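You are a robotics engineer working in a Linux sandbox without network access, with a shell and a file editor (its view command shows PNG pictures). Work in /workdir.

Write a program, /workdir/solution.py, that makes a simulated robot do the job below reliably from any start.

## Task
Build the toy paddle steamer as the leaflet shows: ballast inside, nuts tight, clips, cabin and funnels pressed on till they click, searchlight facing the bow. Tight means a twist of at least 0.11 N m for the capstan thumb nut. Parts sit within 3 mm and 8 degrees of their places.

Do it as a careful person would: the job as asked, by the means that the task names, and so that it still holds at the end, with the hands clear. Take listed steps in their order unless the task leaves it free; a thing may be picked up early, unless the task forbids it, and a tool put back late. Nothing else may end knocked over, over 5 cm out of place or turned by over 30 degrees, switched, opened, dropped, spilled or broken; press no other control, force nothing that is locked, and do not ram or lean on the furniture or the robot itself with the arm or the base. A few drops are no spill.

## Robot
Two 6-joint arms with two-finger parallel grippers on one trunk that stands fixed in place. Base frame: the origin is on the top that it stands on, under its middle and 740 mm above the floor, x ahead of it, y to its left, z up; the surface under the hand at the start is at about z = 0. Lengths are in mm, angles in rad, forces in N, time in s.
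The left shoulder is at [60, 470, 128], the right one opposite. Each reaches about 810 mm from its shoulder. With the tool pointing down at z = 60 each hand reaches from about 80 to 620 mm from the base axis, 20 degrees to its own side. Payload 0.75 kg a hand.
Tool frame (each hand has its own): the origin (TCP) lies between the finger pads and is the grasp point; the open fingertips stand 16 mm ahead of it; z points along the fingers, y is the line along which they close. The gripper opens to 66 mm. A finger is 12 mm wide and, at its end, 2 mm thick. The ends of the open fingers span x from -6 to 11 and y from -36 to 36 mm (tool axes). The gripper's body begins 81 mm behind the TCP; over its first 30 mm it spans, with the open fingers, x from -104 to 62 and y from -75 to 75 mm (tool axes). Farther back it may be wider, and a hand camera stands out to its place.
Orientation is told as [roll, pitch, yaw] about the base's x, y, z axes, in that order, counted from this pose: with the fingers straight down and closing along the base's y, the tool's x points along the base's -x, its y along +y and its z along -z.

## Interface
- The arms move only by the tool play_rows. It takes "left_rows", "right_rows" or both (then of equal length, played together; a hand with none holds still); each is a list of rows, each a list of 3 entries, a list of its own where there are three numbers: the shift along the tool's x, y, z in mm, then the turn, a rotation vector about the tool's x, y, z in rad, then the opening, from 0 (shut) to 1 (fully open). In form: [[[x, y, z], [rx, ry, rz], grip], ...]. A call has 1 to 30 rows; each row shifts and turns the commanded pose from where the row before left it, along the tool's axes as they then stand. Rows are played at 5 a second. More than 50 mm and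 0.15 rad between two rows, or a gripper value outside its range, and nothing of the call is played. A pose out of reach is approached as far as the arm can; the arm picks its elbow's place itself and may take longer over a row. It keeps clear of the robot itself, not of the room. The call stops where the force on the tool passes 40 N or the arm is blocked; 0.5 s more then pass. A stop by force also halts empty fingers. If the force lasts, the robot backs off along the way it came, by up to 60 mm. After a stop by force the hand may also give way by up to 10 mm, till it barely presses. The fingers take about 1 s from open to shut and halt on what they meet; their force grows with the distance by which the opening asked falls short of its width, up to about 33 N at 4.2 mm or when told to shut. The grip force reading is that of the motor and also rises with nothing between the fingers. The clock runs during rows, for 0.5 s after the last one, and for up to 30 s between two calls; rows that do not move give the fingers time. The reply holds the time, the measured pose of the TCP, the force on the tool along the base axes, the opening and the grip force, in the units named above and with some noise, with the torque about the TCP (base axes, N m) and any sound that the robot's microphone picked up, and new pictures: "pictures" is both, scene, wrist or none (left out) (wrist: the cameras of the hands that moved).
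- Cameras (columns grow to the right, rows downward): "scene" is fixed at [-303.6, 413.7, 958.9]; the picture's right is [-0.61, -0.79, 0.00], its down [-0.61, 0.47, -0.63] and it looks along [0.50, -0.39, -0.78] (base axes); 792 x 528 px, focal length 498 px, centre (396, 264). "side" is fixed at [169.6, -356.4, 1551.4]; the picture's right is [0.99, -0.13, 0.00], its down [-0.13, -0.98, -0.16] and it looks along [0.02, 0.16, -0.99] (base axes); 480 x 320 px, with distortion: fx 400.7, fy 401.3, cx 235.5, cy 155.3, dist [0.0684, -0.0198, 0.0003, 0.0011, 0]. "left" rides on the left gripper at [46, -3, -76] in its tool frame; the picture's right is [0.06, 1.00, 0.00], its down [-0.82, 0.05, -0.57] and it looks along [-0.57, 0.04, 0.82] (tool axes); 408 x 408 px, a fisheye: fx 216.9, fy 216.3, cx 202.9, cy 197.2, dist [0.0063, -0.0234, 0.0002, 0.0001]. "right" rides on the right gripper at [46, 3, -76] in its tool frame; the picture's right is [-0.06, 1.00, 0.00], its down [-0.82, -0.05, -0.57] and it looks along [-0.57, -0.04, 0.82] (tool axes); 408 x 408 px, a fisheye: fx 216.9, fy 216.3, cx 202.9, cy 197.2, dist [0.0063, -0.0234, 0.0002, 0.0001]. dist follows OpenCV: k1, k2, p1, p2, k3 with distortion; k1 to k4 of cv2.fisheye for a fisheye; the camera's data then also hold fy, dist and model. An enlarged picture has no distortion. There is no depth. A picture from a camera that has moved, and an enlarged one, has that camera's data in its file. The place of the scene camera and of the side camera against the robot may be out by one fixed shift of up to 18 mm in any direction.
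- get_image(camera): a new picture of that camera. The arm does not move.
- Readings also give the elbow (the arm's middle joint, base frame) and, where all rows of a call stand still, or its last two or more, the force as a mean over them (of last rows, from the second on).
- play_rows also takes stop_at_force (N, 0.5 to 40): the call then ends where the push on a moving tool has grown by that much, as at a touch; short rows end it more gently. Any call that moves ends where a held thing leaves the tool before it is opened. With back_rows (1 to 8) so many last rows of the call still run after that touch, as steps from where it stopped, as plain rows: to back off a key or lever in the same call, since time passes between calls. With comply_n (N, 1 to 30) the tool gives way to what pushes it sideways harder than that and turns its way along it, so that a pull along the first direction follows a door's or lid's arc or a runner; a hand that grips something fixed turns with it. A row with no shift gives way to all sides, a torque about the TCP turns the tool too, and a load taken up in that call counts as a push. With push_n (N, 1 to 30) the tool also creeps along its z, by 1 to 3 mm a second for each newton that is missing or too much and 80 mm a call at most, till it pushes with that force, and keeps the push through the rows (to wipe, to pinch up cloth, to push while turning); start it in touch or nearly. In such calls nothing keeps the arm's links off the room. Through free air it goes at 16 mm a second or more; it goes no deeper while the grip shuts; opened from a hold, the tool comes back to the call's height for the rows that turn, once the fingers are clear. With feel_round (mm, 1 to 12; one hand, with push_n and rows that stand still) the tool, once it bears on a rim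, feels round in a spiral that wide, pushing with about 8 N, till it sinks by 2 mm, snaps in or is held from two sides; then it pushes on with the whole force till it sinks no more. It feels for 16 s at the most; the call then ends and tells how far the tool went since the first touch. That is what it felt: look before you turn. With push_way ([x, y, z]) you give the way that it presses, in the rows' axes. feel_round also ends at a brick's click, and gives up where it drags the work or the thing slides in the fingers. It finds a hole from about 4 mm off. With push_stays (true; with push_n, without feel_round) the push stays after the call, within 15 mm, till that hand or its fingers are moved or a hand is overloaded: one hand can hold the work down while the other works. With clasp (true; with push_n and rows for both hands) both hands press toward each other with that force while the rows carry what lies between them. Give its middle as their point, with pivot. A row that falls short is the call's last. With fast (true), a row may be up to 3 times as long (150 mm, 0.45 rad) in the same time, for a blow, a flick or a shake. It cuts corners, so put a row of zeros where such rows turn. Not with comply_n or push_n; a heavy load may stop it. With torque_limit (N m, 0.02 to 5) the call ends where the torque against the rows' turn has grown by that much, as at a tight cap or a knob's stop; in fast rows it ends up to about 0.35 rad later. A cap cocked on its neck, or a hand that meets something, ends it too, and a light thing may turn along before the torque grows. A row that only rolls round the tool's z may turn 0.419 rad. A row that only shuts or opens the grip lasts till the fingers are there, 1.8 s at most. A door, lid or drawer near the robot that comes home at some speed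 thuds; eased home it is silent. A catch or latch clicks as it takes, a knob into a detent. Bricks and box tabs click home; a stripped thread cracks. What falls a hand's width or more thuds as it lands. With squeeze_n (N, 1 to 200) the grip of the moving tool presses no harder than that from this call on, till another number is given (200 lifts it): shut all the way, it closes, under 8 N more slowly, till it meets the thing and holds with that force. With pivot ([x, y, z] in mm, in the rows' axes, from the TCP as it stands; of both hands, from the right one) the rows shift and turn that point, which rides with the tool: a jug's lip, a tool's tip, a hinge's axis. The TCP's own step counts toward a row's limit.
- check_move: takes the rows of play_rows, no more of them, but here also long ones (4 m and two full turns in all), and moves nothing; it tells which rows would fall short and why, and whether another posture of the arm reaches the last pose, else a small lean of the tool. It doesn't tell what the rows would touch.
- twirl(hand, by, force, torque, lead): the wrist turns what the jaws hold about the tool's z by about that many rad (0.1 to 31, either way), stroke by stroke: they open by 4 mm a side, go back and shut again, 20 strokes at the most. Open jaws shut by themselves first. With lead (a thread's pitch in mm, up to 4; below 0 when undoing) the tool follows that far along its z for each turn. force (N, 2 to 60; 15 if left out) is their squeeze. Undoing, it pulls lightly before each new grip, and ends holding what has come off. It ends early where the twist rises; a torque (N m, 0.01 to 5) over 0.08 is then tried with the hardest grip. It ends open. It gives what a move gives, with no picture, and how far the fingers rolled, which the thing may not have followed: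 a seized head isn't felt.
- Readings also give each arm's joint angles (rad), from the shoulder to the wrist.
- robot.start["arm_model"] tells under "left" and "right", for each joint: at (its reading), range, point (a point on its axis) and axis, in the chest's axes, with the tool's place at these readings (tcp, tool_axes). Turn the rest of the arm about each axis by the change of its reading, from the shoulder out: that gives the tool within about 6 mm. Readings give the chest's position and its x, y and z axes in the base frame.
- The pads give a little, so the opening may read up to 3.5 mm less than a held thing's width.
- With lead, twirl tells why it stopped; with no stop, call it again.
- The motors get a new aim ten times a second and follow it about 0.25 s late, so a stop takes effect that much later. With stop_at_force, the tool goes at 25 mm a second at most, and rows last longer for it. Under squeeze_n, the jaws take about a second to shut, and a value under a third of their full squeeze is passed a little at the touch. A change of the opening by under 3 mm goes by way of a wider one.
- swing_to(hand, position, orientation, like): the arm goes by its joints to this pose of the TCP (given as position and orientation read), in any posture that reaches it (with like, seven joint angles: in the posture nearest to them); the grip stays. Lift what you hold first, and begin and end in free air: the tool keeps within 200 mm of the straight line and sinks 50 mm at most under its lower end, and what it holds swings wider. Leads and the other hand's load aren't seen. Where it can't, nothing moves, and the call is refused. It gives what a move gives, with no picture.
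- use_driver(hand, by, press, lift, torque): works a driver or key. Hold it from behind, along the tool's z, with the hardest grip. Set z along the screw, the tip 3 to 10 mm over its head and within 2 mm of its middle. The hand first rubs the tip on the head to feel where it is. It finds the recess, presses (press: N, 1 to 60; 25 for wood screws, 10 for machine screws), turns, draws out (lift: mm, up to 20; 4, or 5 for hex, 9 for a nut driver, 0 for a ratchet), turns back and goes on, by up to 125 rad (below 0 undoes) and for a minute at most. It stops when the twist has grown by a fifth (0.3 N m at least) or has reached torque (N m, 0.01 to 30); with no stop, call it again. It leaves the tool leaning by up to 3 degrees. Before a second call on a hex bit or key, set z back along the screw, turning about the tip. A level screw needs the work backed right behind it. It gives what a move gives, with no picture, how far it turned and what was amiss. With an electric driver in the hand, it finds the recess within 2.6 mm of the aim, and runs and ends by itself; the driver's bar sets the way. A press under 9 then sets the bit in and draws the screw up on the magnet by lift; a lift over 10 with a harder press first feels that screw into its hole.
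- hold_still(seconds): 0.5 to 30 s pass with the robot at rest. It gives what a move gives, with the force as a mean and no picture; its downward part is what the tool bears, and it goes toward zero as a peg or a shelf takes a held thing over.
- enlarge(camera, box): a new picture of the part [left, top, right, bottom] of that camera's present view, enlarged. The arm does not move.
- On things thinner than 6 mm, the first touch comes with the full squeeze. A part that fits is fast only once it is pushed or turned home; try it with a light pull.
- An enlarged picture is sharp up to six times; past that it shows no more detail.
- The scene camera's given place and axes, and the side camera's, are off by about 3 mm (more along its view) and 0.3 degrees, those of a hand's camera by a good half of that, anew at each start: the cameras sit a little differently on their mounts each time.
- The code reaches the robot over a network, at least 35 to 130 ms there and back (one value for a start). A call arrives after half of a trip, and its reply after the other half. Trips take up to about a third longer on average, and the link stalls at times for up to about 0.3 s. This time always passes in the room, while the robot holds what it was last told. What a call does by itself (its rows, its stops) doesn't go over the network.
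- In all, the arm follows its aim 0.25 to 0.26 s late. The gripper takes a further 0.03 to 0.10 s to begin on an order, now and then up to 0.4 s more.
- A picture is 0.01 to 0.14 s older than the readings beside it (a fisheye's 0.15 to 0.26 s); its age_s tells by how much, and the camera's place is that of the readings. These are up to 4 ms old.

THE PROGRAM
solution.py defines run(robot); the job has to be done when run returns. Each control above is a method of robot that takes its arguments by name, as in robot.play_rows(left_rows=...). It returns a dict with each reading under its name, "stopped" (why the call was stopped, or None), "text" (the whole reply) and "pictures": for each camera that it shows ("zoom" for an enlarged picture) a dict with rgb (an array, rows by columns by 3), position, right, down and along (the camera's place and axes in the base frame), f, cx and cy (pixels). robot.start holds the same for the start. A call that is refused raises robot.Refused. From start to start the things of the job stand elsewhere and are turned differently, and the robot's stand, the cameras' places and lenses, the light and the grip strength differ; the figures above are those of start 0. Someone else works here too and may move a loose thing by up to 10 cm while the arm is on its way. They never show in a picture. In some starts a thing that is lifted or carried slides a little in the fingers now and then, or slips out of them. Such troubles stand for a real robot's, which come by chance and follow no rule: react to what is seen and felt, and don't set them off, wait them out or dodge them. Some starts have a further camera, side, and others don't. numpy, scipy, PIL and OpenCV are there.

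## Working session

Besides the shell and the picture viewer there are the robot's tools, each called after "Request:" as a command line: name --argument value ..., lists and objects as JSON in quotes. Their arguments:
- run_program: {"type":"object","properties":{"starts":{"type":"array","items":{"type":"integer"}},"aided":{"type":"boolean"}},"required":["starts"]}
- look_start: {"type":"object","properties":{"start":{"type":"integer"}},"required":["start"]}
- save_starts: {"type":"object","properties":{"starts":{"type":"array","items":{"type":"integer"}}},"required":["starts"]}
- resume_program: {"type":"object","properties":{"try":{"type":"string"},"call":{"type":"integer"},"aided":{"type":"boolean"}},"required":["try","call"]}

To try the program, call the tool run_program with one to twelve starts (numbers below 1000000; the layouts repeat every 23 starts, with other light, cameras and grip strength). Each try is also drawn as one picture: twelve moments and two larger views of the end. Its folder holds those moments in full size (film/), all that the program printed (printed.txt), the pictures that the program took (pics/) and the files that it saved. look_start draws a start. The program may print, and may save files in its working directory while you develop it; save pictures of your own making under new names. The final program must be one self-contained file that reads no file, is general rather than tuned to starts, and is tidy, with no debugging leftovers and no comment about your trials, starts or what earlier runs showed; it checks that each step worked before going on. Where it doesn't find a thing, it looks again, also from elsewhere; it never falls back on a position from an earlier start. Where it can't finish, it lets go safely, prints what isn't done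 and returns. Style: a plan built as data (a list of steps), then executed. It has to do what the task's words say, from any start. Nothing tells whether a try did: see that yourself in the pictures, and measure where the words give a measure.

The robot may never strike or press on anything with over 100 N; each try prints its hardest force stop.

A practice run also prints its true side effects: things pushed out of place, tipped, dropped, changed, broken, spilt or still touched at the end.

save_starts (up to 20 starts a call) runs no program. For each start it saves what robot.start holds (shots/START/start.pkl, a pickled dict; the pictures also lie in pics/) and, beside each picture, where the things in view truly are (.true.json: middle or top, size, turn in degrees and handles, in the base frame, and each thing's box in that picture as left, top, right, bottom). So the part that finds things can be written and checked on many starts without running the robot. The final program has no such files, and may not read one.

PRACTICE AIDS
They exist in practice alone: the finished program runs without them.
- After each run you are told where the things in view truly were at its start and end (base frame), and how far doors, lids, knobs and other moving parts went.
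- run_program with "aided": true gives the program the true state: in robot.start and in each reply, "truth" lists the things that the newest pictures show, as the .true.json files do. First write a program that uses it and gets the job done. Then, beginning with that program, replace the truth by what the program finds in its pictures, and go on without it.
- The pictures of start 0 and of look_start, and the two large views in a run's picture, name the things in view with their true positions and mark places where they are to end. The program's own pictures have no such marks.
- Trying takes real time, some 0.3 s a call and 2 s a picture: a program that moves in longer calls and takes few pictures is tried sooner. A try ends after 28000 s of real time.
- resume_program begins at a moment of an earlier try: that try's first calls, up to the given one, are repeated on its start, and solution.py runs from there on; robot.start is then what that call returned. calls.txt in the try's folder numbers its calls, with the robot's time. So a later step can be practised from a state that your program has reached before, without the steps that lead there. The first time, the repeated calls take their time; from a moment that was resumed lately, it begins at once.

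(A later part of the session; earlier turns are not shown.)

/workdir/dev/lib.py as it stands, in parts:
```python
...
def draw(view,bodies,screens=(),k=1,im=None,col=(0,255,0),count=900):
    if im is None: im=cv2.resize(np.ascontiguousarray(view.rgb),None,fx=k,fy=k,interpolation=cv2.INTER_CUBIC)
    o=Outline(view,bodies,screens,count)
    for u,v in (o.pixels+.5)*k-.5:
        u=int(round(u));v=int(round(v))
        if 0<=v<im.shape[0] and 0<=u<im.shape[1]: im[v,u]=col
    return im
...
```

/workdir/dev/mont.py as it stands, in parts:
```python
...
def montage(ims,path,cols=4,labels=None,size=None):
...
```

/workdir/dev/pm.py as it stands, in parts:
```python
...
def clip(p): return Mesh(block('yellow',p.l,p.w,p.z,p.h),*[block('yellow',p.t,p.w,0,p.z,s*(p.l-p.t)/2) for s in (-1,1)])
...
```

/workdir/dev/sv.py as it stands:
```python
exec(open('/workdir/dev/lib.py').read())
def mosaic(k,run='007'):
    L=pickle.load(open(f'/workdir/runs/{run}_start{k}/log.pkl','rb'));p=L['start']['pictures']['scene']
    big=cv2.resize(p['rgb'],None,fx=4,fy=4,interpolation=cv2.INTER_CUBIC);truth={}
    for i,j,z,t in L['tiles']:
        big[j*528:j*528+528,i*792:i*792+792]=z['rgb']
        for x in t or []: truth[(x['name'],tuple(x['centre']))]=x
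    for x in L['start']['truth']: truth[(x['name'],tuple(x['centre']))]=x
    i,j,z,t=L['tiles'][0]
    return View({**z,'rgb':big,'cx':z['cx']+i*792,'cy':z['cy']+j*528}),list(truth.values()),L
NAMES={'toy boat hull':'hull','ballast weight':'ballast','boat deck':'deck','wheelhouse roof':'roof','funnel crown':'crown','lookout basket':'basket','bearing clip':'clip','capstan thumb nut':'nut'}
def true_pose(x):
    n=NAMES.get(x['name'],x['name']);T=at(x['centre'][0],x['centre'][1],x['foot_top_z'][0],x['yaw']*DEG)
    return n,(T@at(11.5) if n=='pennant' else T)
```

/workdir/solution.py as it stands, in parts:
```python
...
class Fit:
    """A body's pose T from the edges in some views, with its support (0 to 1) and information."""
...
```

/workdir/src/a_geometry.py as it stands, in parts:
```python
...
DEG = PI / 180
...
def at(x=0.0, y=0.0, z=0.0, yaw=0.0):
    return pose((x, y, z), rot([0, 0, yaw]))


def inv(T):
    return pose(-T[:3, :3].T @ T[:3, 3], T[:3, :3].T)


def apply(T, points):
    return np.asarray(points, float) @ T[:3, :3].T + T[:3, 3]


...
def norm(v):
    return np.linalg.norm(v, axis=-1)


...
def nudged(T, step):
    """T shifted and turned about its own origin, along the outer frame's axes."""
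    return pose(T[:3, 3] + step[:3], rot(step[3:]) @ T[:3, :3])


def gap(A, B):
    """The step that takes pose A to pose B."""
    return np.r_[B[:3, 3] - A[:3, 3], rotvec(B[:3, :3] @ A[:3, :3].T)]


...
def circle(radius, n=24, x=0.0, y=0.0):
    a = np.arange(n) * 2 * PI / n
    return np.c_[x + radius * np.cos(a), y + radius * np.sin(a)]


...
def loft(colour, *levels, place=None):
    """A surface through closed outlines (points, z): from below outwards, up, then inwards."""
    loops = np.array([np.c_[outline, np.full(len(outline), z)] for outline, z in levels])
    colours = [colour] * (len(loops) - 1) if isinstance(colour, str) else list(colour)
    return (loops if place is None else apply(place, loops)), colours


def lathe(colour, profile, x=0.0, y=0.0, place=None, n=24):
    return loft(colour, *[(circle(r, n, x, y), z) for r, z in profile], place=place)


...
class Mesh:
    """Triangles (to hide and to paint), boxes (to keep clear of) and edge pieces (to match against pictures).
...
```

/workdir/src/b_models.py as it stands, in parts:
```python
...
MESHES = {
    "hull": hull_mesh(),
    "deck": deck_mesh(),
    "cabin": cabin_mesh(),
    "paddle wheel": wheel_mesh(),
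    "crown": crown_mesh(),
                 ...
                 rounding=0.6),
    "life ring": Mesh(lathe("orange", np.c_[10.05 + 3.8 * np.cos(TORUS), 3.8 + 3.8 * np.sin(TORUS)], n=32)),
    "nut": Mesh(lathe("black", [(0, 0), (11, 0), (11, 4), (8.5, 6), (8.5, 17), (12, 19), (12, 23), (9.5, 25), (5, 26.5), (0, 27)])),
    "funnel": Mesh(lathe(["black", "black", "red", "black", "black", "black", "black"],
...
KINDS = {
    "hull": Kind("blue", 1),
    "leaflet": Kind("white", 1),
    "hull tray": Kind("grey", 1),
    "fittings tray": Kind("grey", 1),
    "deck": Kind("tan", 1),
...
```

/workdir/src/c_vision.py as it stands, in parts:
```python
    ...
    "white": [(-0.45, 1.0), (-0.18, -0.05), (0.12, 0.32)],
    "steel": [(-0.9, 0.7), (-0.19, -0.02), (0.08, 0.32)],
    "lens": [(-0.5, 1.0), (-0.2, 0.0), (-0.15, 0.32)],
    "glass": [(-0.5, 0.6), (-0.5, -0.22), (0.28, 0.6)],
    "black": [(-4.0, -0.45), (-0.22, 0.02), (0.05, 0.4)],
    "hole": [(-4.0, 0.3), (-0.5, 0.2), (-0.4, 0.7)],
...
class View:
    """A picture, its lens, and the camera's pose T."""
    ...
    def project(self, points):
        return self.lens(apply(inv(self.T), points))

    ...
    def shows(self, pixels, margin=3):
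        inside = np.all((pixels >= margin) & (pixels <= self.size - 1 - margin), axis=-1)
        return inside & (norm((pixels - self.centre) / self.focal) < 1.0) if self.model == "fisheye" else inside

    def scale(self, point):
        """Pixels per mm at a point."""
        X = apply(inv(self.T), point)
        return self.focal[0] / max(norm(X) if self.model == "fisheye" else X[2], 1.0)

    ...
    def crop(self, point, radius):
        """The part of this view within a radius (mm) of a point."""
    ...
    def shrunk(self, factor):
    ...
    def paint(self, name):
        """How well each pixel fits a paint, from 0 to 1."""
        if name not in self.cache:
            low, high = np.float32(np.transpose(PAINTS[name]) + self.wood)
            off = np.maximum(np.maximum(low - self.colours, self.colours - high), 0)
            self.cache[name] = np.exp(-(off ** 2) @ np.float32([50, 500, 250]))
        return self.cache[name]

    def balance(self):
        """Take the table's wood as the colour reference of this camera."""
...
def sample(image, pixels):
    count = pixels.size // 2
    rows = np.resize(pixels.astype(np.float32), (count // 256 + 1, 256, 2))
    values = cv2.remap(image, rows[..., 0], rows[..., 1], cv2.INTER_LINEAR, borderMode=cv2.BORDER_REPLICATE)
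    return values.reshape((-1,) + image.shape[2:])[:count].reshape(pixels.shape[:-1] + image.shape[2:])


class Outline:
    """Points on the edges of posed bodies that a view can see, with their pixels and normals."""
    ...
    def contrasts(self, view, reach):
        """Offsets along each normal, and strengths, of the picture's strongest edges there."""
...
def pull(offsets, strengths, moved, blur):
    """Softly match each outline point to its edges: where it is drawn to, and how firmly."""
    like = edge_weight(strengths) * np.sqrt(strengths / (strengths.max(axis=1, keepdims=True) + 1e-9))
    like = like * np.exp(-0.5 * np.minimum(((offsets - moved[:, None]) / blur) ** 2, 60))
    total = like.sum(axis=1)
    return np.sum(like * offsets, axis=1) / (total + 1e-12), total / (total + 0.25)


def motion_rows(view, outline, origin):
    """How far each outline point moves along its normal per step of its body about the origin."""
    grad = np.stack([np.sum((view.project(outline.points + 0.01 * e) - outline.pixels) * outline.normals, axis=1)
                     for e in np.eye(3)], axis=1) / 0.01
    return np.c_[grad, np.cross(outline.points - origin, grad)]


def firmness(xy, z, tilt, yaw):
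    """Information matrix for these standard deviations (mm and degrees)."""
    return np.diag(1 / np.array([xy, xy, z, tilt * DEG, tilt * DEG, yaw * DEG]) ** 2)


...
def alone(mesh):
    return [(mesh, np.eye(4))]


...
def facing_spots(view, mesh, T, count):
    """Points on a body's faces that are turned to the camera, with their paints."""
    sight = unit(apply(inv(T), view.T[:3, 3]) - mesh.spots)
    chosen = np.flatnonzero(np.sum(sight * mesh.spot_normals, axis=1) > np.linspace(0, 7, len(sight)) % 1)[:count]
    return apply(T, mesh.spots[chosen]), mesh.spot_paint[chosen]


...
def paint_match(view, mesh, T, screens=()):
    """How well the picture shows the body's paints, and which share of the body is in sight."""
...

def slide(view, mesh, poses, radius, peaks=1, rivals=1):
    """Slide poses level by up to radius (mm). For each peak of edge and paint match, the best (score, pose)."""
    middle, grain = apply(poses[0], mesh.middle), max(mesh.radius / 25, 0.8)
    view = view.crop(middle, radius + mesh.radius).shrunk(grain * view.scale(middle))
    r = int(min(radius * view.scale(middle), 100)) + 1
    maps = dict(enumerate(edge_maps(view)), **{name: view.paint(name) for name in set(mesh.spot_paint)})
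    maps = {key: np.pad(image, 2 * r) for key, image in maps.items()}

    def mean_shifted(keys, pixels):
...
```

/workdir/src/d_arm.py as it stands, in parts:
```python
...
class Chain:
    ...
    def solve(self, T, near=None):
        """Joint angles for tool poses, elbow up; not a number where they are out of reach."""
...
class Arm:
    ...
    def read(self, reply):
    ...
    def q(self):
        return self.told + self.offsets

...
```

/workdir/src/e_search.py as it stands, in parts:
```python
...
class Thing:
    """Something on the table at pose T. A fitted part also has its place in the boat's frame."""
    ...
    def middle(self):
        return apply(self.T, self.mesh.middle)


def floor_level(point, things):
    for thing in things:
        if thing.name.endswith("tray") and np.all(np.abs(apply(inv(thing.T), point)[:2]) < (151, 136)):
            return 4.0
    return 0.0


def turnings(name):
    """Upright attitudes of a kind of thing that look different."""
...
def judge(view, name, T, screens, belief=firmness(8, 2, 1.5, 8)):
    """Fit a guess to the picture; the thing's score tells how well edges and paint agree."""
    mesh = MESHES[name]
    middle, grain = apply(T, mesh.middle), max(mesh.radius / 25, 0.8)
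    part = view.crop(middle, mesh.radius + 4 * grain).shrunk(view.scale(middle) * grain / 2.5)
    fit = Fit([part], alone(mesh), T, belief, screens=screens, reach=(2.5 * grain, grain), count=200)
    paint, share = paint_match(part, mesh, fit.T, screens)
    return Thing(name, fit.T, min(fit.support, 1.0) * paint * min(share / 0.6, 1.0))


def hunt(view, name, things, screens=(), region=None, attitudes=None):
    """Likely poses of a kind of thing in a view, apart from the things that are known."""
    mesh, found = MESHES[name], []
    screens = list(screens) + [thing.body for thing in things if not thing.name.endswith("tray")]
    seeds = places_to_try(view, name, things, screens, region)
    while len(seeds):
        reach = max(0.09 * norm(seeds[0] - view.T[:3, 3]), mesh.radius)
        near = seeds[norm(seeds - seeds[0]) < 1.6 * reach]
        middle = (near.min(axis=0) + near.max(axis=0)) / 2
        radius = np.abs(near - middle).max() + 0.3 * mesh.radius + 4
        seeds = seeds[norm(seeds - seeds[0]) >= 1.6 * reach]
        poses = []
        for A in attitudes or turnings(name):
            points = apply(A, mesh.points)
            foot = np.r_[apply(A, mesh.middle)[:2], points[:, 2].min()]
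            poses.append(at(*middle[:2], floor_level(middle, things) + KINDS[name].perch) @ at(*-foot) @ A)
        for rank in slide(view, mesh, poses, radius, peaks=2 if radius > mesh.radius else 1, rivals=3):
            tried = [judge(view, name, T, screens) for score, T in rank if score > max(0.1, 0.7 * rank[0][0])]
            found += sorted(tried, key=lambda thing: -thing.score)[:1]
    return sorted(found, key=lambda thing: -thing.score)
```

View /tmp/a.png

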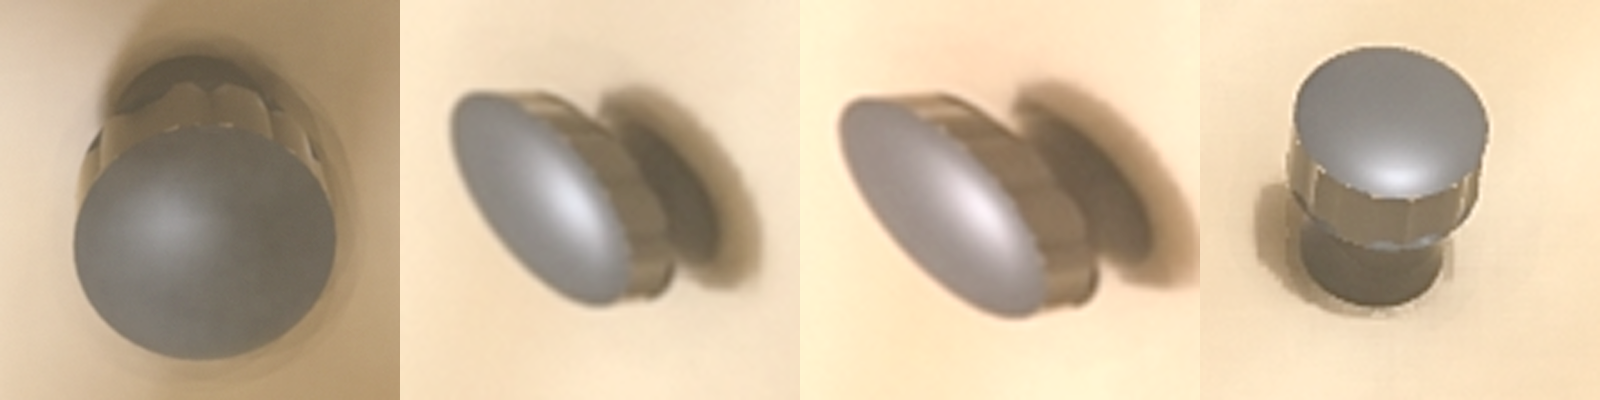

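```bash
cd /workdir; python3 - <<'E'
import json,glob
for f in glob.glob('shots/*/pics/*.true.json'):
    for x in json.load(open(f))['things']:
        if 'nut' in x['name'] or 'cabin' in x['name'] or x['name']=='funnel': print(f[:9],x)
E
grep -n "def bundle" -A42 dev/pm.py
```

```text
shots/18/ {'name': 'capstan thumb nut', 'centre': [274.0, 444.0, 18.0], 'size': [24.0, 24.0, 27.0], 'yaw': -46.0, 'tilt': 0, 'foot_top_z': [4.0, 31.0], 'box': [346, 117, 354, 125]}
shots/18/ {'name': 'capstan thumb nut', 'centre': [274.0, 444.0, 18.0], 'size': [24.0, 24.0, 27.0], 'yaw': -46.0, 'tilt': 0, 'foot_top_z': [4.0, 31.0], 'box': [191, 299, 203, 314]}
shots/18/ {'name': 'capstan thumb nut', 'centre': [274.0, 444.0, 18.0], 'size': [24.0, 24.0, 27.0], 'yaw': -46.0, 'tilt': 0, 'foot_top_z': [4.0, 31.0], 'box': [419, 108, 431, 124]}
shots/18/ {'name': 'capstan thumb nut', 'centre': [274.0, 444.0, 18.0], 'size': [24.0, 24.0, 27.0], 'yaw': -46.0, 'tilt': 0, 'foot_top_z': [4.0, 31.0], 'box': [401, 105, 419, 126]}
107:def bundle(n,groups,fixed=(),iters=(2.5,2,1.5,1.5,1,1,.7,.7,.6),sig=2.,verbose=True,count=700):
108-    """groups: dicts with views, T, belief, (prior), (screens)"""
109-    names=[k for k in P[n] if k not in fixed];p0=np.array([P[n][k] for k in names],float)
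110-    for g in groups: g.setdefault('prior',g['T'].copy())
111-    K=len(names);N=K+6*len(groups)
112-    for width in iters:
113-        m=model(n);ms=[model(n,**{k:P[n][k]+1e-3}) for k in names];parts=[]
114-        for gi,g in enumerate(groups):
115-            for v in g['views']:
116-                o=Outline(v,[(m,g['T'])],g.get('screens',()),count)
117-                if len(o.points)<8: continue
118-                Jp=motion_rows(v,o,g['T'][:3,3]);src=m.source[o.piece];t=(m.begin[o.piece]+m.share[o.piece]*o.part)[:,None]
119-                pt=lambda q:q.ends[0][src]*(1-t)+q.ends[1][src]*t
120-                J=np.zeros((len(src),N));J[:,K+6*gi:K+6*gi+6]=Jp
121-                for k,q in enumerate(ms): J[:,k]=np.sum(((pt(q)-pt(m))/1e-3)@g['T'][:3,:3].T*Jp[:,:3],1) if names[k]!='rho' else np.sum(o.dent*Jp[:,:3],1)
122-                sc=v.scale(o.points[np.argmin(norm(o.points-v.T[:3,3]))]);px=int(np.clip(np.ceil(width*sc),3,30))
123-                parts.append((J,*o.contrasts(v,px),px,np.hypot(.35,.15*sc),min(o.spacing/12,1),gi))
124-        B=np.zeros((N,N));B[:K,:K]=np.eye(K)/sig**2;away=np.zeros(N);away[:K]=p0-[P[n][k] for k in names]
125-        for gi,g in enumerate(groups): s=slice(K+6*gi,K+6*gi+6);B[s,s]=g['belief'];away[s]=gap(g['T'],g['prior'])
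126-        step=np.zeros(N)
127-        for share in (.5,.4,.3,.25,.2):
128-            H=B.copy();gr=B@away
129-            for J,off,st,px,noise,worth,gi in parts:
130-                aim,w=pull(off,st,J@step,max(share*px,2*noise));groups[gi]['support']=w.mean()/.8;w=w*worth/noise**2
131-                H+=J.T@(J*w[:,None]);gr+=J.T@(w*aim)
132-            step=np.linalg.solve(H,gr)
133-        for k,d in zip(names,step): P[n][k]+=d
134-        for gi,g in enumerate(groups): g['T']=nudged(g['T'],step[K+6*gi:K+6*gi+6])
135-    sd=np.sqrt(np.diag(np.linalg.inv(H)))
136-    if verbose: print(n,' '.join(f'{k}={P[n][k]:.2f}({s:.2f})' for k,s in zip(names,sd)),'| support',[round(float(g.get('support',0)),2) for g in groups])
137-def loadlog(run):
138-    L=pickle.load(open(f'/workdir/runs/{run}/log.pkl','rb'));return [View(l[3]) for l in L],L
139-def start(n,views,T,radius=25,yaws=(0,),belief=None,screens=()):
140-    m=model(n);b=firmness(20,6,4,8) if belief is None else belief
141-    s,T1=slide(views[0],alone(m),[T@at(yaw=y*DEG) for y in yaws],radius,screens,grain=1.2)[0]
142-    f=Fit(views,alone(m),T1,b,reach=(5,4,3,2,1.5),screens=screens)
143-    return dict(views=views,T=f.T,belief=b,prior=T1,screens=screens)
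144-def show(n,groups,path='pics/a.png',cols=4,size=400,crop=True):
145-    m=model(n) if isinstance(n,str) else None;ims=[]
146-    for g in groups:
147-        mm=m or model(g['n'])
148-        for v in g['views']:
149-            o=Outline(v,[(mm,g['T'])]).pixels
```

```bash
cd /workdir; python3 - <<'E'
s=open('src/e_search.py').read()
s=s.replace('''        return apply(self.T, self.mesh.middle)
''','''        return apply(self.T, self.mesh.middle)

    def distance(self, points):
        """From points to the boxes round this thing; below 0 inside."""
        local = apply(inv(self.T), points)[..., None, :]
        out = np.maximum(self.mesh.boxes[:, 0] - local, local - self.mesh.boxes[:, 1])
        return (norm(np.maximum(out, 0)) + np.minimum(out.max(axis=-1), 0)).min(axis=-1)

    def overlaps(self, other):
        return any(np.mean(a.distance(apply(b.T, b.mesh.spots[:60])) < -1.5) > 0.15 for a, b in ((self, other), (other, self)))
''')
s=s.replace('''    return sorted(found, key=lambda thing: -thing.score)
''','''    kept = []
    for thing in sorted(found, key=lambda thing: -thing.score):
        if not any(norm(thing.middle - other.middle) < mesh.radius for other in kept) \\
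                and not any(thing.overlaps(other) for other in things if not other.name.endswith("tray")):
            kept.append(thing)
    return kept
''')
open('src/e_search.py','w').write(s)
s=open('src/b_models.py').read()
s=s.replace('''[(0, 0), (11, 0), (11, 4), (8.5, 6), (8.5, 17), (12, 19), (12, 23), (9.5, 25), (5, 26.5), (0, 27)]''','''[(0, 0), (8.7, 0), (8.7, 15), (12, 15), (12, 25), (6, 26.5), (0, 27)]''')
open('src/b_models.py','w').write(s)
E
cat > dev/s3.py <<'E'
exec(open('/workdir/dev/sv.py').read())
out=[]
for k in range(10):
    v,t,L=mosaic(k);v.balance();things=[];truth=[true_pose(x) for x in t]
    f=hunt(v,'hull',[],region=(np.array([300,0]),200))
    F=Fit([v.crop(f[0].middle,210).shrunk(1.5)],alone(f[0].mesh),f[0].T,firmness(20,12,.3,3),reach=(8,5,3,2,1.5))
    d=truth[0][1][:3,3]-F.T[:3,3];v.T[:3,3]+=d;v.cache.clear();things=[Thing('hull',truth[0][1])]
    for name,reg in {'leaflet':((600,0),120),'hull tray':((320,330),180),'fittings tray':((320,-400),180)}.items(): things+=hunt(v,name,things,region=(np.array(reg[0]),reg[1]))[:1]
    for x in hunt(v,'nut',things)[:3]:
        c=v.crop(x.middle,28);c.rgb=c.rgb.copy();out.append((k,'nut',c,x.T,x.score))
    for n,T in truth:
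        c=v.crop(apply(T,MESHES[n].middle),MESHES[n].radius+8);c.rgb=c.rgb.copy()
        if n not in('hull','deck'): out.append((k,n,c,T,-1))
pickle.dump(out,open('/tmp/crops.pkl','wb'))
o=[x for x in out if x[1]=='nut']
montage([draw(c,[(MESHES[n],T)],k=2) for k,n,c,T,s in o],'/tmp/a.png',10,[f'{k} {s:.2f}' for k,n,c,T,s in o],size=160)
E
python3 dev/s3.py
```

```text
(no output)
```

View /tmp/a.png

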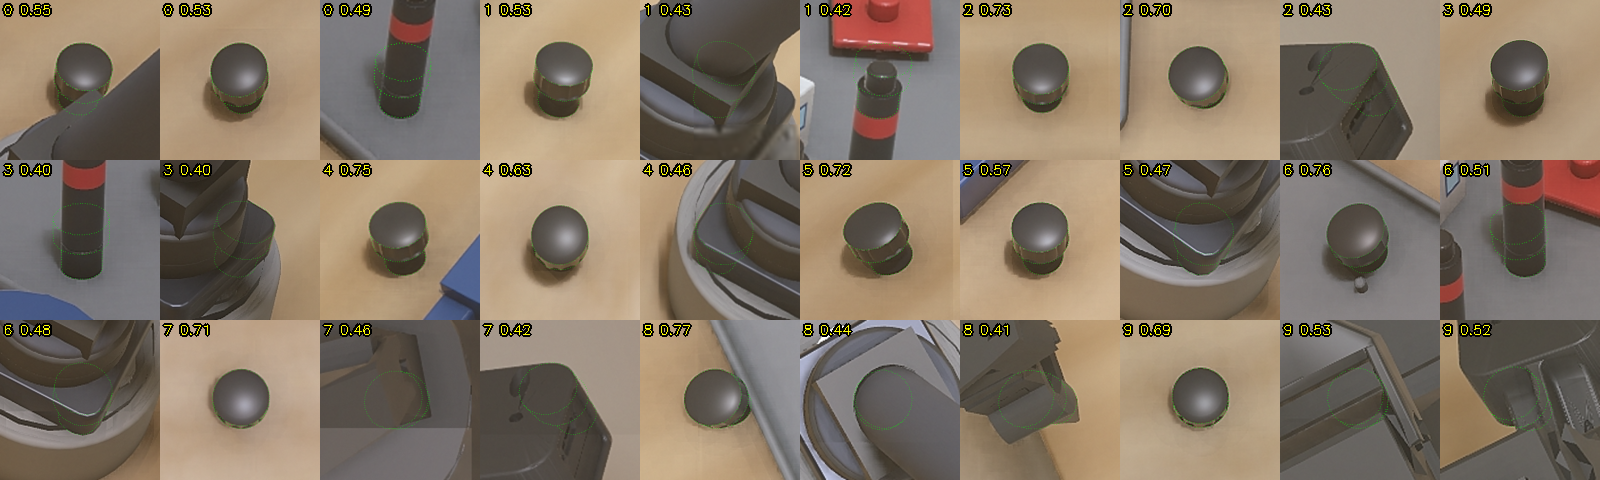

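```bash
cd /workdir; python3 - <<'E'
s=open('src/c_vision.py').read()
s=s.replace('''def slide(view''','''def spill(view, mesh, T, paint):
    """How much of the picture just outside the body has this paint too."""
    pixels = view.project(apply(T, mesh.points))
    ways = circle(1, 32)
    halo = pixels[np.argmax(pixels @ ways.T, axis=0)] + ways * 3 * view.scale(T[:3, 3])
    return float(sample(view.paint(paint), (halo + np.roll(halo, 1, axis=0)) / 2).mean())


def slide(view''')
open('src/c_vision.py','w').write(s)
s=open('src/e_search.py').read()
s=s.replace('''    return Thing(name, fit.T, min(''','''    if KINDS[name].paint not in ("white", "steel", "grey", "tan"):
        paint *= 1 - 0.7 * spill(part, mesh, fit.T, KINDS[name].paint)
    return Thing(name, fit.T, min(''')
open('src/e_search.py','w').write(s)
E
python3 - <<'E'
exec(open('/workdir/dev/sv.py').read())
C=pickle.load(open('/tmp/crops.pkl','rb'));S={};R={}
for k,n,c,T,s in C:
    if s!=-1 and s<.49: continue
    if not c.shows(c.project(apply(T,MESHES[n].middle)),5): continue
    r=slide(c,MESHES[n],[T],8)[0][0];F=Fit([c],alone(MESHES[n]),r[1],firmness(8,2,1.5,8),reach=(2,1))
    if F.support<.5: continue
    R.setdefault(n,[]).append((F.support,paint_match(c,MESHES[n],F.T)[0],spill(c,MESHES[n],F.T,KINDS[n].paint)))
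    p,pa=facing_spots(c,MESHES[n],F.T,200);col=sample(c.colours,c.project(p))-c.wood
    for a in set(pa): S.setdefault((n,a),[]).append(col[pa==a])
for key,v in S.items():
    v=np.concatenate(v);print(key,*np.percentile(v,[5,25,50,75,95],axis=0).T)
for n,v in R.items(): print(n,len(v),'min',np.min(v,0),'med',np.median(v,0),'max',np.max(v,0))
E
```

```text
('nut', np.str_('black')) [-0.99 -0.73 -0.62 -0.48 -0.14] [-0.13 -0.1  -0.08 -0.04  0.03] [-0.05  0.08  0.15  0.19  0.25]
('ballast', np.str_('steel')) [-0.41 -0.14 -0.05  0.17  0.37] [-0.17 -0.14 -0.11 -0.08  0.03] [-0.03  0.17  0.22  0.26  0.29]
('paddle wheel', np.str_('red')) [-1.   -0.77 -0.59 -0.4  -0.17] [0.25 0.45 0.62 0.7  0.77] [-0.02  0.07  0.12  0.16  0.22]
('paddle wheel', np.str_('steel')) [-0.8  -0.45 -0.25 -0.14  0.11] [-0.13 -0.08  0.33  0.56  0.71] [0.05 0.13 0.17 0.2  0.26]
('life ring', np.str_('orange')) [-0.61 -0.25 -0.13  0.13  0.4 ] [-0.15 -0.04  0.23  0.31  0.34] [-0.52 -0.4  -0.16  0.17  0.25]
('wheelhouse', np.str_('white')) [-0.46 -0.21 -0.08  0.09  0.36] [-0.23 -0.14 -0.1  -0.08 -0.03] [0.07 0.16 0.2  0.24 0.3 ]
('wheelhouse', np.str_('glass')) [-0.54 -0.33 -0.16 -0.01  0.09] [-0.29 -0.24 -0.2  -0.14 -0.03] [0.1  0.25 0.29 0.33 0.37]
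('roof', np.str_('red')) [-0.78 -0.46 -0.39 -0.35 -0.28] [0.39 0.65 0.68 0.7  0.75] [0.04 0.12 0.13 0.15 0.17]
('searchlight', np.str_('lens')) [-0.22 -0.09  0.05  0.09  0.11] [-0.13 -0.12 -0.06 -0.05  0.01] [-0.36  0.06  0.12  0.21  0.22]
('searchlight', np.str_('yellow')) [-0.59 -0.36 -0.18 -0.08  0.07] [-0.05 -0.02  0.    0.04  0.09] [-0.83 -0.76 -0.67 -0.51 -0.12]
('crown', np.str_('yellow')) [-0.69 -0.56 -0.39 -0.18  0.01] [-0.03 -0.    0.03  0.06  0.12] [-0.89 -0.78 -0.64 -0.5  -0.25]
('mast', np.str_('brown')) [-0.66 -0.56 -0.5  -0.45 -0.29] [-0.14  0.09  0.14  0.16  0.18] [-0.14 -0.11 -0.09 -0.02  0.22]
('basket', np.str_('green')) [-0.85 -0.62 -0.51 -0.33 -0.08] [-0.59 -0.54 -0.46 -0.38 -0.17] [-0.31 -0.27 -0.23 -0.17 -0.06]
('pennant', np.str_('red')) [-0.83 -0.71 -0.62 -0.4  -0.26] [0.3  0.47 0.55 0.6  0.65] [-0.07 -0.01  0.06  0.13  0.17]
('clip', np.str_('yellow')) [-0.5  -0.13 -0.05  0.01  0.11] [-0.05 -0.03 -0.02 -0.01  0.07] [-0.8  -0.73 -0.62 -0.44 -0.24]
nut 18 min [0.52 0.52 0.  ] med [0.94 0.75 0.  ] max [0.96 0.99 0.75]
ballast 9 min [0.56 0.64 0.12] med [0.92 0.81 0.51] max [0.94 1.   1.  ]
paddle wheel 8 min [0.54 0.82 0.  ] med [0.73 0.9  0.  ] max [0.81 0.95 0.  ]
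life ring 20 min [0.93 0.53 0.  ] med [0.97 0.57 0.  ] max [0.98 0.61 0.  ]
wheelhouse 10 min [0.81 0.68 0.  ] med [0.87 0.84 0.01] max [0.92 0.93 1.  ]
roof 10 min [0.7  0.97 0.  ] med [0.83 1.   0.  ] max [0.93 1.   0.22]
searchlight 9 min [0.8 0.8 0. ] med [0.82 0.93 0.  ] max [0.85 0.98 0.  ]
crown 19 min [0.61 0.88 0.  ] med [0.71 0.95 0.  ] max [0.81 0.99 0.  ]
mast 10 min [0.72 0.78 0.  ] med [0.8  0.81 0.01] max [0.84 0.85 0.42]
basket 9 min [0.75 0.89 0.  ] med [0.92 0.93 0.  ] max [0.96 0.98 0.  ]
pennant 10 min [0.84 0.95 0.  ] med [0.93 0.98 0.  ] max [0.95 0.99 0.  ]
clip 18 min [0.81 0.91 0.  ] med [0.93 0.95 0.  ] max [0.97 0.98 0.  ]
```

```bash
cd /workdir; python3 - <<'E'
s=open('src/c_vision.py').read()
s=s.replace('"black": [(-4.0, -0.45), (-0.22, 0.02), (0.05, 0.4)]','"black": [(-4.0, -0.42), (-0.22, 0.03), (-0.02, 0.4)]')
s=s.replace('"glass": [(-0.5, 0.6), (-0.5, -0.22), (0.28, 0.6)]','"glass": [(-0.5, 0.6), (-0.5, -0.18), (0.25, 0.6)]')
s=s.replace('"steel": [(-0.9, 0.7), (-0.19, -0.02), (0.08, 0.32)]','"steel": [(-0.9, 0.7), (-0.19, 0.0), (0.06, 0.32)]')
s=s.replace('''        """How well each pixel fits a paint, from 0 to 1."""
        if name not in self.cache:
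''','''        """How well each pixel fits a paint, or either of two, from 0 to 1."""
        if " or " in name:
            return np.maximum(*map(self.paint, name.split(" or ")))
        if name not in self.cache:
''')
open('src/c_vision.py','w').write(s)
s=open('src/b_models.py').read()
s=s.replace('lathe("orange",','lathe("orange or white",')
open('src/b_models.py','w').write(s)
E
cat > dev/s2.py <<'E'
exec(open('/workdir/dev/sv.py').read())
import time
for k in map(int,sys.argv[1:]):
    v,t,L=mosaic(k);v.balance();things=[];truth=[true_pose(x) for x in t];t0=time.time();line=''
    for name,kind in KINDS.items():
        reg={'hull':((300,0),200),'leaflet':((600,0),120),'hull tray':((320,330),180),'fittings tray':((320,-400),180)}.get(name)
        f=hunt(v,name,things,region=reg and (np.array(reg[0]),reg[1]));s=''
        for x in f[:kind.count+1]:
            D=[norm(T[:2,3]-x.T[:2,3]) for n,T in truth if n==name];d=min(D+[999])
            if x.score>.3: s+=f' {x.score*100:.0f}'+('*' if d<20 else f'@{x.T[0,3]:.0f},{x.T[1,3]:.0f}')
        line+=f' | {name[:6]}{s}'
        if name=='hull':
            F=Fit([v.crop(f[0].middle,210).shrunk(1.5)],alone(f[0].mesh),f[0].T,firmness(20,12,.3,3),reach=(8,5,3,2,1.5))
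            d=truth[0][1][:3,3]-F.T[:3,3];v.T[:3,3]+=d;v.cache.clear();f[0].T=nudged(F.T,np.r_[d,0,0,0]);f[0].score=1
        things+=[x for x in f[:kind.count] if x.score>(.25 if 'tray' in name else .5)]
    print(k,f'{time.time()-t0:.0f}s',line)
    im=cv2.resize(v.rgb,None,fx=.5,fy=.5,interpolation=cv2.INTER_AREA)
    for x in things: draw(v.shrunk(2),[x.body],im=im)
    cv2.imwrite(f'/tmp/s{k}.png',im[...,::-1])
E
export OMP_NUM_THREADS=1; python3 dev/s2.py 0 1 2 3 4 > /tmp/o1 & python3 dev/s2.py 5 6 7 8 9 > /tmp/o2; wait; cat /tmp/o1 /tmp/o2
```

```text
0 17s  | hull 65* | leafle 88@481,-64 | hull t 47@305,265 | fittin 66@308,-416 | deck 86* 41@639,274 | cabin 81@564,-365 47@528,529 | paddle 69* | funnel 88@340,-382 88@340,-318 | wheelh 54* 40@628,418 | roof 72* | ballas 65* 60@638,-542 | mast 64* | search 70* 41@384,-177 | clip 91* 83* 41@525,-458 | crown 84* 82* | nut 67@53,229 45@62,-65 30@35,10 | basket 71* | life r 80* 80* | pennan 88*
1 13s  | hull 67* | leafle 89@536,13 | hull t 44@355,364 | fittin 56@356,-312 | deck 42@439,479 36@432,174 | cabin 78@464,-254 46@318,470 | paddle 51* | funnel 89@390,-217 88@390,-281 | wheelh 69* 39@660,-445 | roof 82* | ballas 63@464,-199 61@300,304 | mast 65* | search 80* 44@429,19 | clip 79* 35@425,24 30@143,-111 | crown 86* 84* | nut 76@196,-1 | basket 69* | life r 80* 77* | pennan 92* 66*
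2 13s  | hull 74* | leafle 87@538,3 | hull t 48@358,363 | fittin 70@354,-315 | deck 87* 39@688,365 | cabin 80@101,-269 53@233,-233 | paddle 65* | funnel 83@388,-218 82@388,-282 | wheelh 85* 37@229,248 | roof 90* | ballas 87* 61@218,-222 | mast 59* | search 78* 53@190,-61 | clip 90* 79* | crown 92* 75* | nut 80@227,197 | basket 86* | life r 89* 88* | pennan 84* 31@599,-279
3 14s  | hull 59* | leafle 85@528,23 | hull t 33@376,273 | fittin 66@356,-315 | deck 41@572,-583 36@471,39 | cabin 77@401,-514 49@381,351 | paddle 69* | funnel 92@390,-282 91@390,-217 | wheelh 78* 40@670,-457 | roof 68* | ballas 56@751,464 54@210,285 | mast 64* | search 45@173,28 40@187,-335 | clip 81* 43@191,-337 37@170,36 | crown 89* 88* | nut 74@138,208 66@49,316 | basket 84* | life r 80* 80* | pennan 88* 61*
4 13s  | hull 72* | leafle 87@482,-30 | hull t 33@306,297 | fittin 59@306,-363 | deck 75* 36@226,-630 | cabin 78@411,-301 47@185,-330 | paddle 46* | funnel 88@339,-331 87@339,-267 | wheelh 66* 41@610,-496 | roof 91* 56@256,378 | ballas 74* 70@151,400 | mast 54* | search 83* 50@395,-103 | clip 92* 90* 39@435,-412 | crown 71* | nut 84@363,42 68@21,305 | basket 81* | life r 83* 82* | pennan 88* 59*
5 16s  | hull 68* | leafle 84@523,8 | hull t 43@344,319 | fittin 58@357,-363 | deck 87* 37@457,-178 | cabin 80@464,-304 50@322,504 | paddle 70* | funnel 90@390,-267 88@390,-331 | wheelh 79* 37@487,540 | roof 77* | ballas 88* 68@280,485 | mast 63* | search 66* 51@427,83 | clip 90* 89* 38@458,-59 | crown 88* 84* | nut 87@552,311 75@234,132 31@31,3 | basket 47* | life r 83* 80* | pennan 93*
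6 11s  | hull 69* | leafle 85@535,44 | hull t 46@356,361 | fittin 60@354,-311 | deck 53* 39@691,353 | cabin 81@462,-253 48@235,-226 | paddle 37* | funnel 88@388,-216 84@388,-280 | wheelh 67* 35@661,-446 | roof 68* | ballas 81* 68@9,-1 | mast 64* | search 66* 51@228,7 | clip 91* 81* 34@71,-195 | crown 90* 89* | nut 65@301,260 61@239,356 36@446,435 | basket 82* | life r 86* 85* | pennan 86* 56*
7 13s  | hull 78* | leafle 90@526,-78 | hull t 46@357,264 | fittin 66@354,-415 | deck 88* 39@691,267 | cabin 84@441,-216 53@71,667 | paddle 68* | funnel 79@388,-382 78@388,-318 | wheelh 79* 40@225,147 | roof 92* | ballas 77* 68@-65,434 | mast 43* | search 79* 54@377,-64 | clip 84* 81* 33@377,-67 | crown 93* 78* | nut 74@136,73 | basket 91* | life r 87* 86* | pennan 90*
8 13s  | hull 77* | leafle 87@536,-100 | hull t 49@356,264 | fittin 66@357,-415 | deck 88* 35@477,3 | cabin 78@463,-350 48@236,-480 | paddle 64* | funnel 85@391,-316 85@391,-380 | wheelh 72* 42@224,150 | roof 79* | ballas 81* 61@676,-529 | mast 36* | search 70* 50@633,-409 | clip 93* 86* 36@630,-404 | crown 79* 75* | nut 79@477,79 69@321,409 | basket 82* | life r 90* 89* | pennan 86*
9 12s  | hull 75* | leafle 83@528,73 | hull t 45@355,414 | fittin 67@355,-265 | deck 68* 40@690,321 | cabin 75@453,-27 52@202,571 | paddle 67* | funnel 85@389,-167 56@389,-232 | wheelh 82* 36@500,622 | roof 82* | ballas 73* 71@96,523 | mast 54* | search 81* 61@227,64 | clip 88* 86* | crown 95* 70* | nut 77@158,317 76@111,214 34@391,504 | basket 87* | life r 91* 90* | pennan 89*
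```

```bash
cd /workdir; python3 - <<'E'
exec(open('/workdir/dev/sv.py').read())
C=pickle.load(open('/tmp/crops.pkl','rb'));ims=[];lab=[]
for k,n,c,T,s in C:
    if (n,k) in [('paddle wheel',j) for j in (0,1,2,4,6,8)]+[('mast',7),('mast',8)]:
        r=slide(c,MESHES[n],[T],8)[0][0];F=Fit([c],alone(MESHES[n]),r[1],firmness(8,2,1.5,8),reach=(2,1))
        ims.append(draw(c,[(MESHES[n],F.T)],k=400/c.size[0]));lab.append(f'{k} {F.support:.2f}')
montage(ims,'/tmp/a.png',4,lab,size=400)
E
```

```text
(no output)
```

View /tmp/a.png

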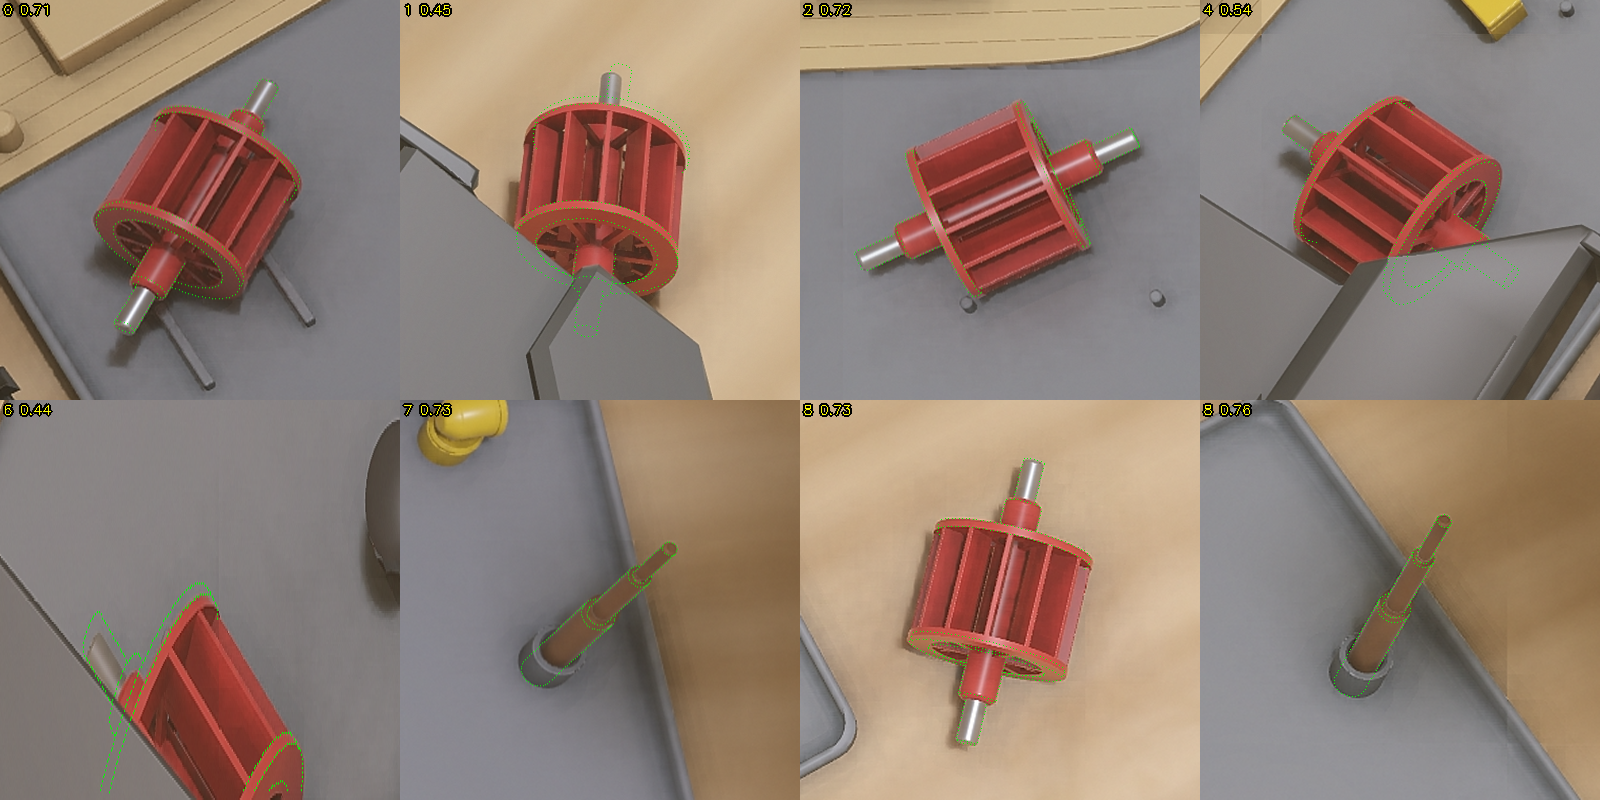

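```bash
cd /workdir; python3 - <<'E'
exec(open('/workdir/dev/sv.py').read())
ims=[]
for k in (0,3):
    L=pickle.load(open(f'runs/007_start{k}/log.pkl','rb'))
    F=L['fingers']
    for s,w,T,M,p in (F[:1]+F[2:5] if k==0 else F[5:6]+F[7:]):
        v=View(p);v.T=M;print(s,w,v.focal,v.centre)
        im=(255*(v.rgb/255.)**.6).astype(np.uint8)
        for sg in(1,-1):
            for P in [(-.5,0,16),(9,0,16),(9,2,16),(20,0,-38),(0,0,0)]:
                u=v.project(np.array([P[0],sg*(w/2+P[1]),P[2]]));cv2.circle(im,(int(round(u[0])),int(round(u[1]))),1,(255,0,0),-1)
        ims.append(im)
montage(ims,'/tmp/a.png',4,size=400)
E
```

```text
left 65.9 [216.9 216.3] [202.4 196.7]
left 30.1 [601.2 601.2] [199.6 232.8]
left 0.0 [216.9 216.3] [202.4 196.7]
left 0.0 [355.4 355.4] [200.7 168.6]
right 66.0 [216.9 216.3] [202.4 196.7]
right 30.3 [601.2 601.2] [199.6 232.8]
right 0.1 [216.9 216.3] [202.4 196.7]
right 0.1 [355.4 355.4] [200.7 168.6]
```

View /tmp/a.png

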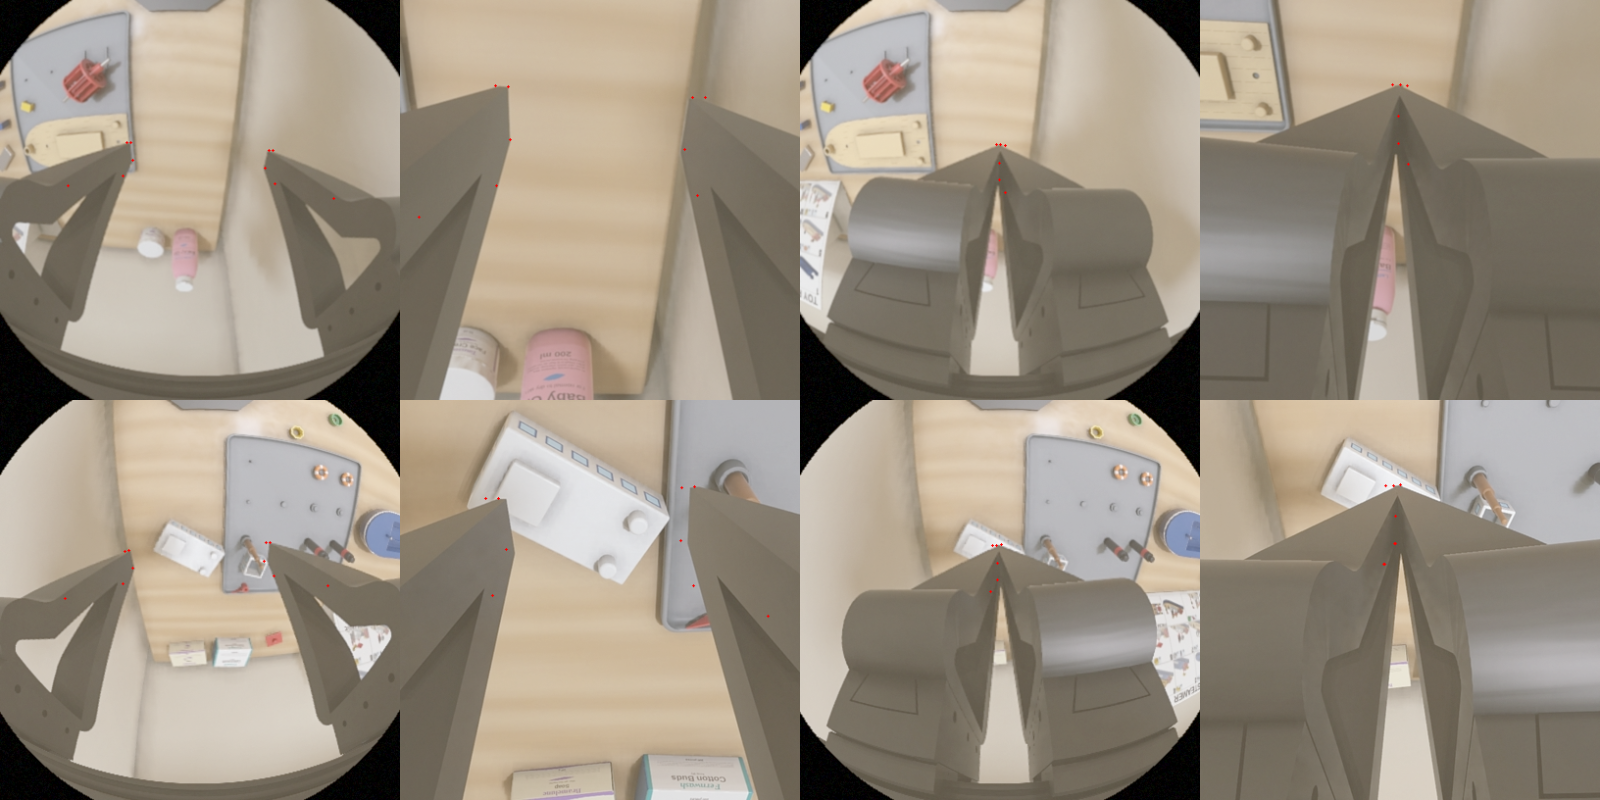

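```bash
cd /workdir; cat > dev/bundle.py <<'E'
def bundle(make,p,groups,sig=2.,iters=(2,1.5,1,1,.7,.7,.6),count=500,show=True):
    """make(**p)->Mesh or tuple of meshes; groups: dict(T,belief,prior?,items=[(view,local,screens,meshindex)])"""
    names=list(p);p=dict(p);p0=np.array([p[k] for k in names],float);K=len(names);N=K+6*len(groups)
    tup=lambda m:m if isinstance(m,tuple) else (m,)
    for g in groups: g.setdefault('prior',g['T'].copy())
    for width in iters:
        M=tup(make(**p));Ms=[tup(make(**{**p,k:p[k]+1e-3})) for k in names];parts=[]
        for gi,g in enumerate(groups):
            for v,local,screens,mi in g['items']:
                m=M[mi];T=g['T']@local;o=Outline(v,[(m,T)],screens,count)
                if len(o.points)<8: continue
                Jp=motion_rows(v,o,g['T'][:3,3]);src=m.source[o.piece];t=(m.begin[o.piece]+m.share[o.piece]*o.part)[:,None]
                pt=lambda q:q.ends[0][src]*(1-t)+q.ends[1][src]*t
                Jm=np.stack([np.sum(((pt(q[mi])-pt(m))/1e-3)@T[:3,:3].T*Jp[:,:3],1) if k!='rho' else np.sum(o.dent*Jp[:,:3],1) for k,q in zip(names,Ms)],1)
                sc=v.scale(o.points[np.argmin(norm(o.points-v.T[:3,3]))]);px=int(np.clip(np.ceil(width*sc),3,30))
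                parts.append((np.c_[Jm,Jp],np.r_[np.arange(K),K+6*gi+np.arange(6)],*o.contrasts(v,px),px,np.hypot(.35,.15*sc),min(o.spacing/12,1),gi))
        B=np.zeros((N,N));B[:K,:K]=np.eye(K)/np.array(sig)**2;away=np.zeros(N);away[:K]=p0-[p[k] for k in names]
        for gi,g in enumerate(groups): s=slice(K+6*gi,K+6*gi+6);B[s,s]=g['belief'];away[s]=gap(g['T'],g['prior'])
        step=np.zeros(N)
        for share in (.5,.4,.3,.25,.2):
            H=B.copy();gr=B@away
            for J,idx,off,st,px,noise,worth,gi in parts:
                aim,w=pull(off,st,J@step[idx],max(share*px,2*noise));groups[gi]['support']=w.mean()/.8;w=w*worth/noise**2
                H[np.ix_(idx,idx)]+=J.T@(J*w[:,None]);gr[idx]+=J.T@(w*aim)
            step=np.linalg.solve(H,gr)
        for k,d in zip(names,step): p[k]+=d
        for gi,g in enumerate(groups): g['T']=nudged(g['T'],step[K+6*gi:K+6*gi+6])
    sd=np.sqrt(np.diag(np.linalg.inv(H)))
    if show: print(' '.join(f'{k}={p[k]:.2f}({s:.2f})' for k,s in zip(names,sd)),'| support',np.percentile([g.get('support',0) for g in groups],[10,50,90]),len(groups))
    return p
E
cat > dev/f1.py <<'E'
exec(open('/workdir/dev/sv.py').read());exec(open('/workdir/dev/bundle.py').read())
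def tip(side,pts):
    c=np.array(pts)[::side]*[1,side,1]
    return Mesh(loft("black",(c[:,:2],c[:,2]),(np.tile(c[:,:2].mean(0),(len(c),1)),c[:,2].mean())))
def make(ax,ay,bx,by,cx,cy,dx,dy):
    P=[(ax,ay,-20),(bx,by,16),(cx,cy,16),(dx,dy,-20)];return tip(1,P),tip(-1,P)
G=[]
for k in range(10):
    L=pickle.load(open(f'runs/007_start{k}/log.pkl','rb'));F=L['fingers']
    for o in (0,5):
        it=[]
        for s,w,T,M,p in (F[o],F[o+2]):
            v=View(p);v.T=M;w=66 if w>60 else w
            it+=[(v,inv(M)@at(y=sg*w/2),(),i) for i,sg in enumerate((1,-1))]
        G.append(dict(T=M.copy(),belief=firmness(1.2,1.2,.15,.15),items=it))
p=bundle(make,dict(ax=16,ay=15,bx=9,by=.3,cx=-.5,cy=0,dx=-13,dy=1),G,sig=5,iters=(5,4,3,2,2,1.5,1,1,.7,.7))
d=np.array([gap(g['prior'],g['T']) for g in G]);print(d[:,:3].T,d[:,3:].std(0)/DEG)
ims=[]
for g in G[:4]:
    for j in(0,2):
        v=g['items'][j][0];ims.append(draw(v,[(make(**p)[i],g['T']@g['items'][j+i][1]) for i in(0,1)]))
montage(ims[:4],'/tmp/a.png',4,size=400)
E
python3 dev/f1.py
```

```text
ax=15.51(0.27) ay=14.22(0.09) bx=7.59(0.28) by=0.46(0.04) cx=-2.59(0.29) cy=0.26(0.03) dx=-9.81(0.28) dy=1.90(0.03) | support [0.77 0.79 0.81] 20
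[[ 0.17 -0.86 -0.94  0.14  1.65 -1.01  0.63  0.88 -1.28 -0.25  0.06  2.95 -1.97  0.19  0.29 -1.65  1.16 -0.35 -1.38  1.6 ]
 [-0.38  0.   -0.53  0.79  0.22 -0.97 -1.26  1.16  0.41 -0.26 -0.07 -0.3  -1.08  2.64  0.62 -0.03 -0.05  0.89  0.79 -1.21]
 [ 3.42  4.75  4.05  2.52  3.4   5.53  3.17  2.14  4.9   2.45  4.49  2.67  5.78  3.94  6.36  3.85  2.26  4.74  5.39  2.58]] [0.14 0.04 0.1 ]
```

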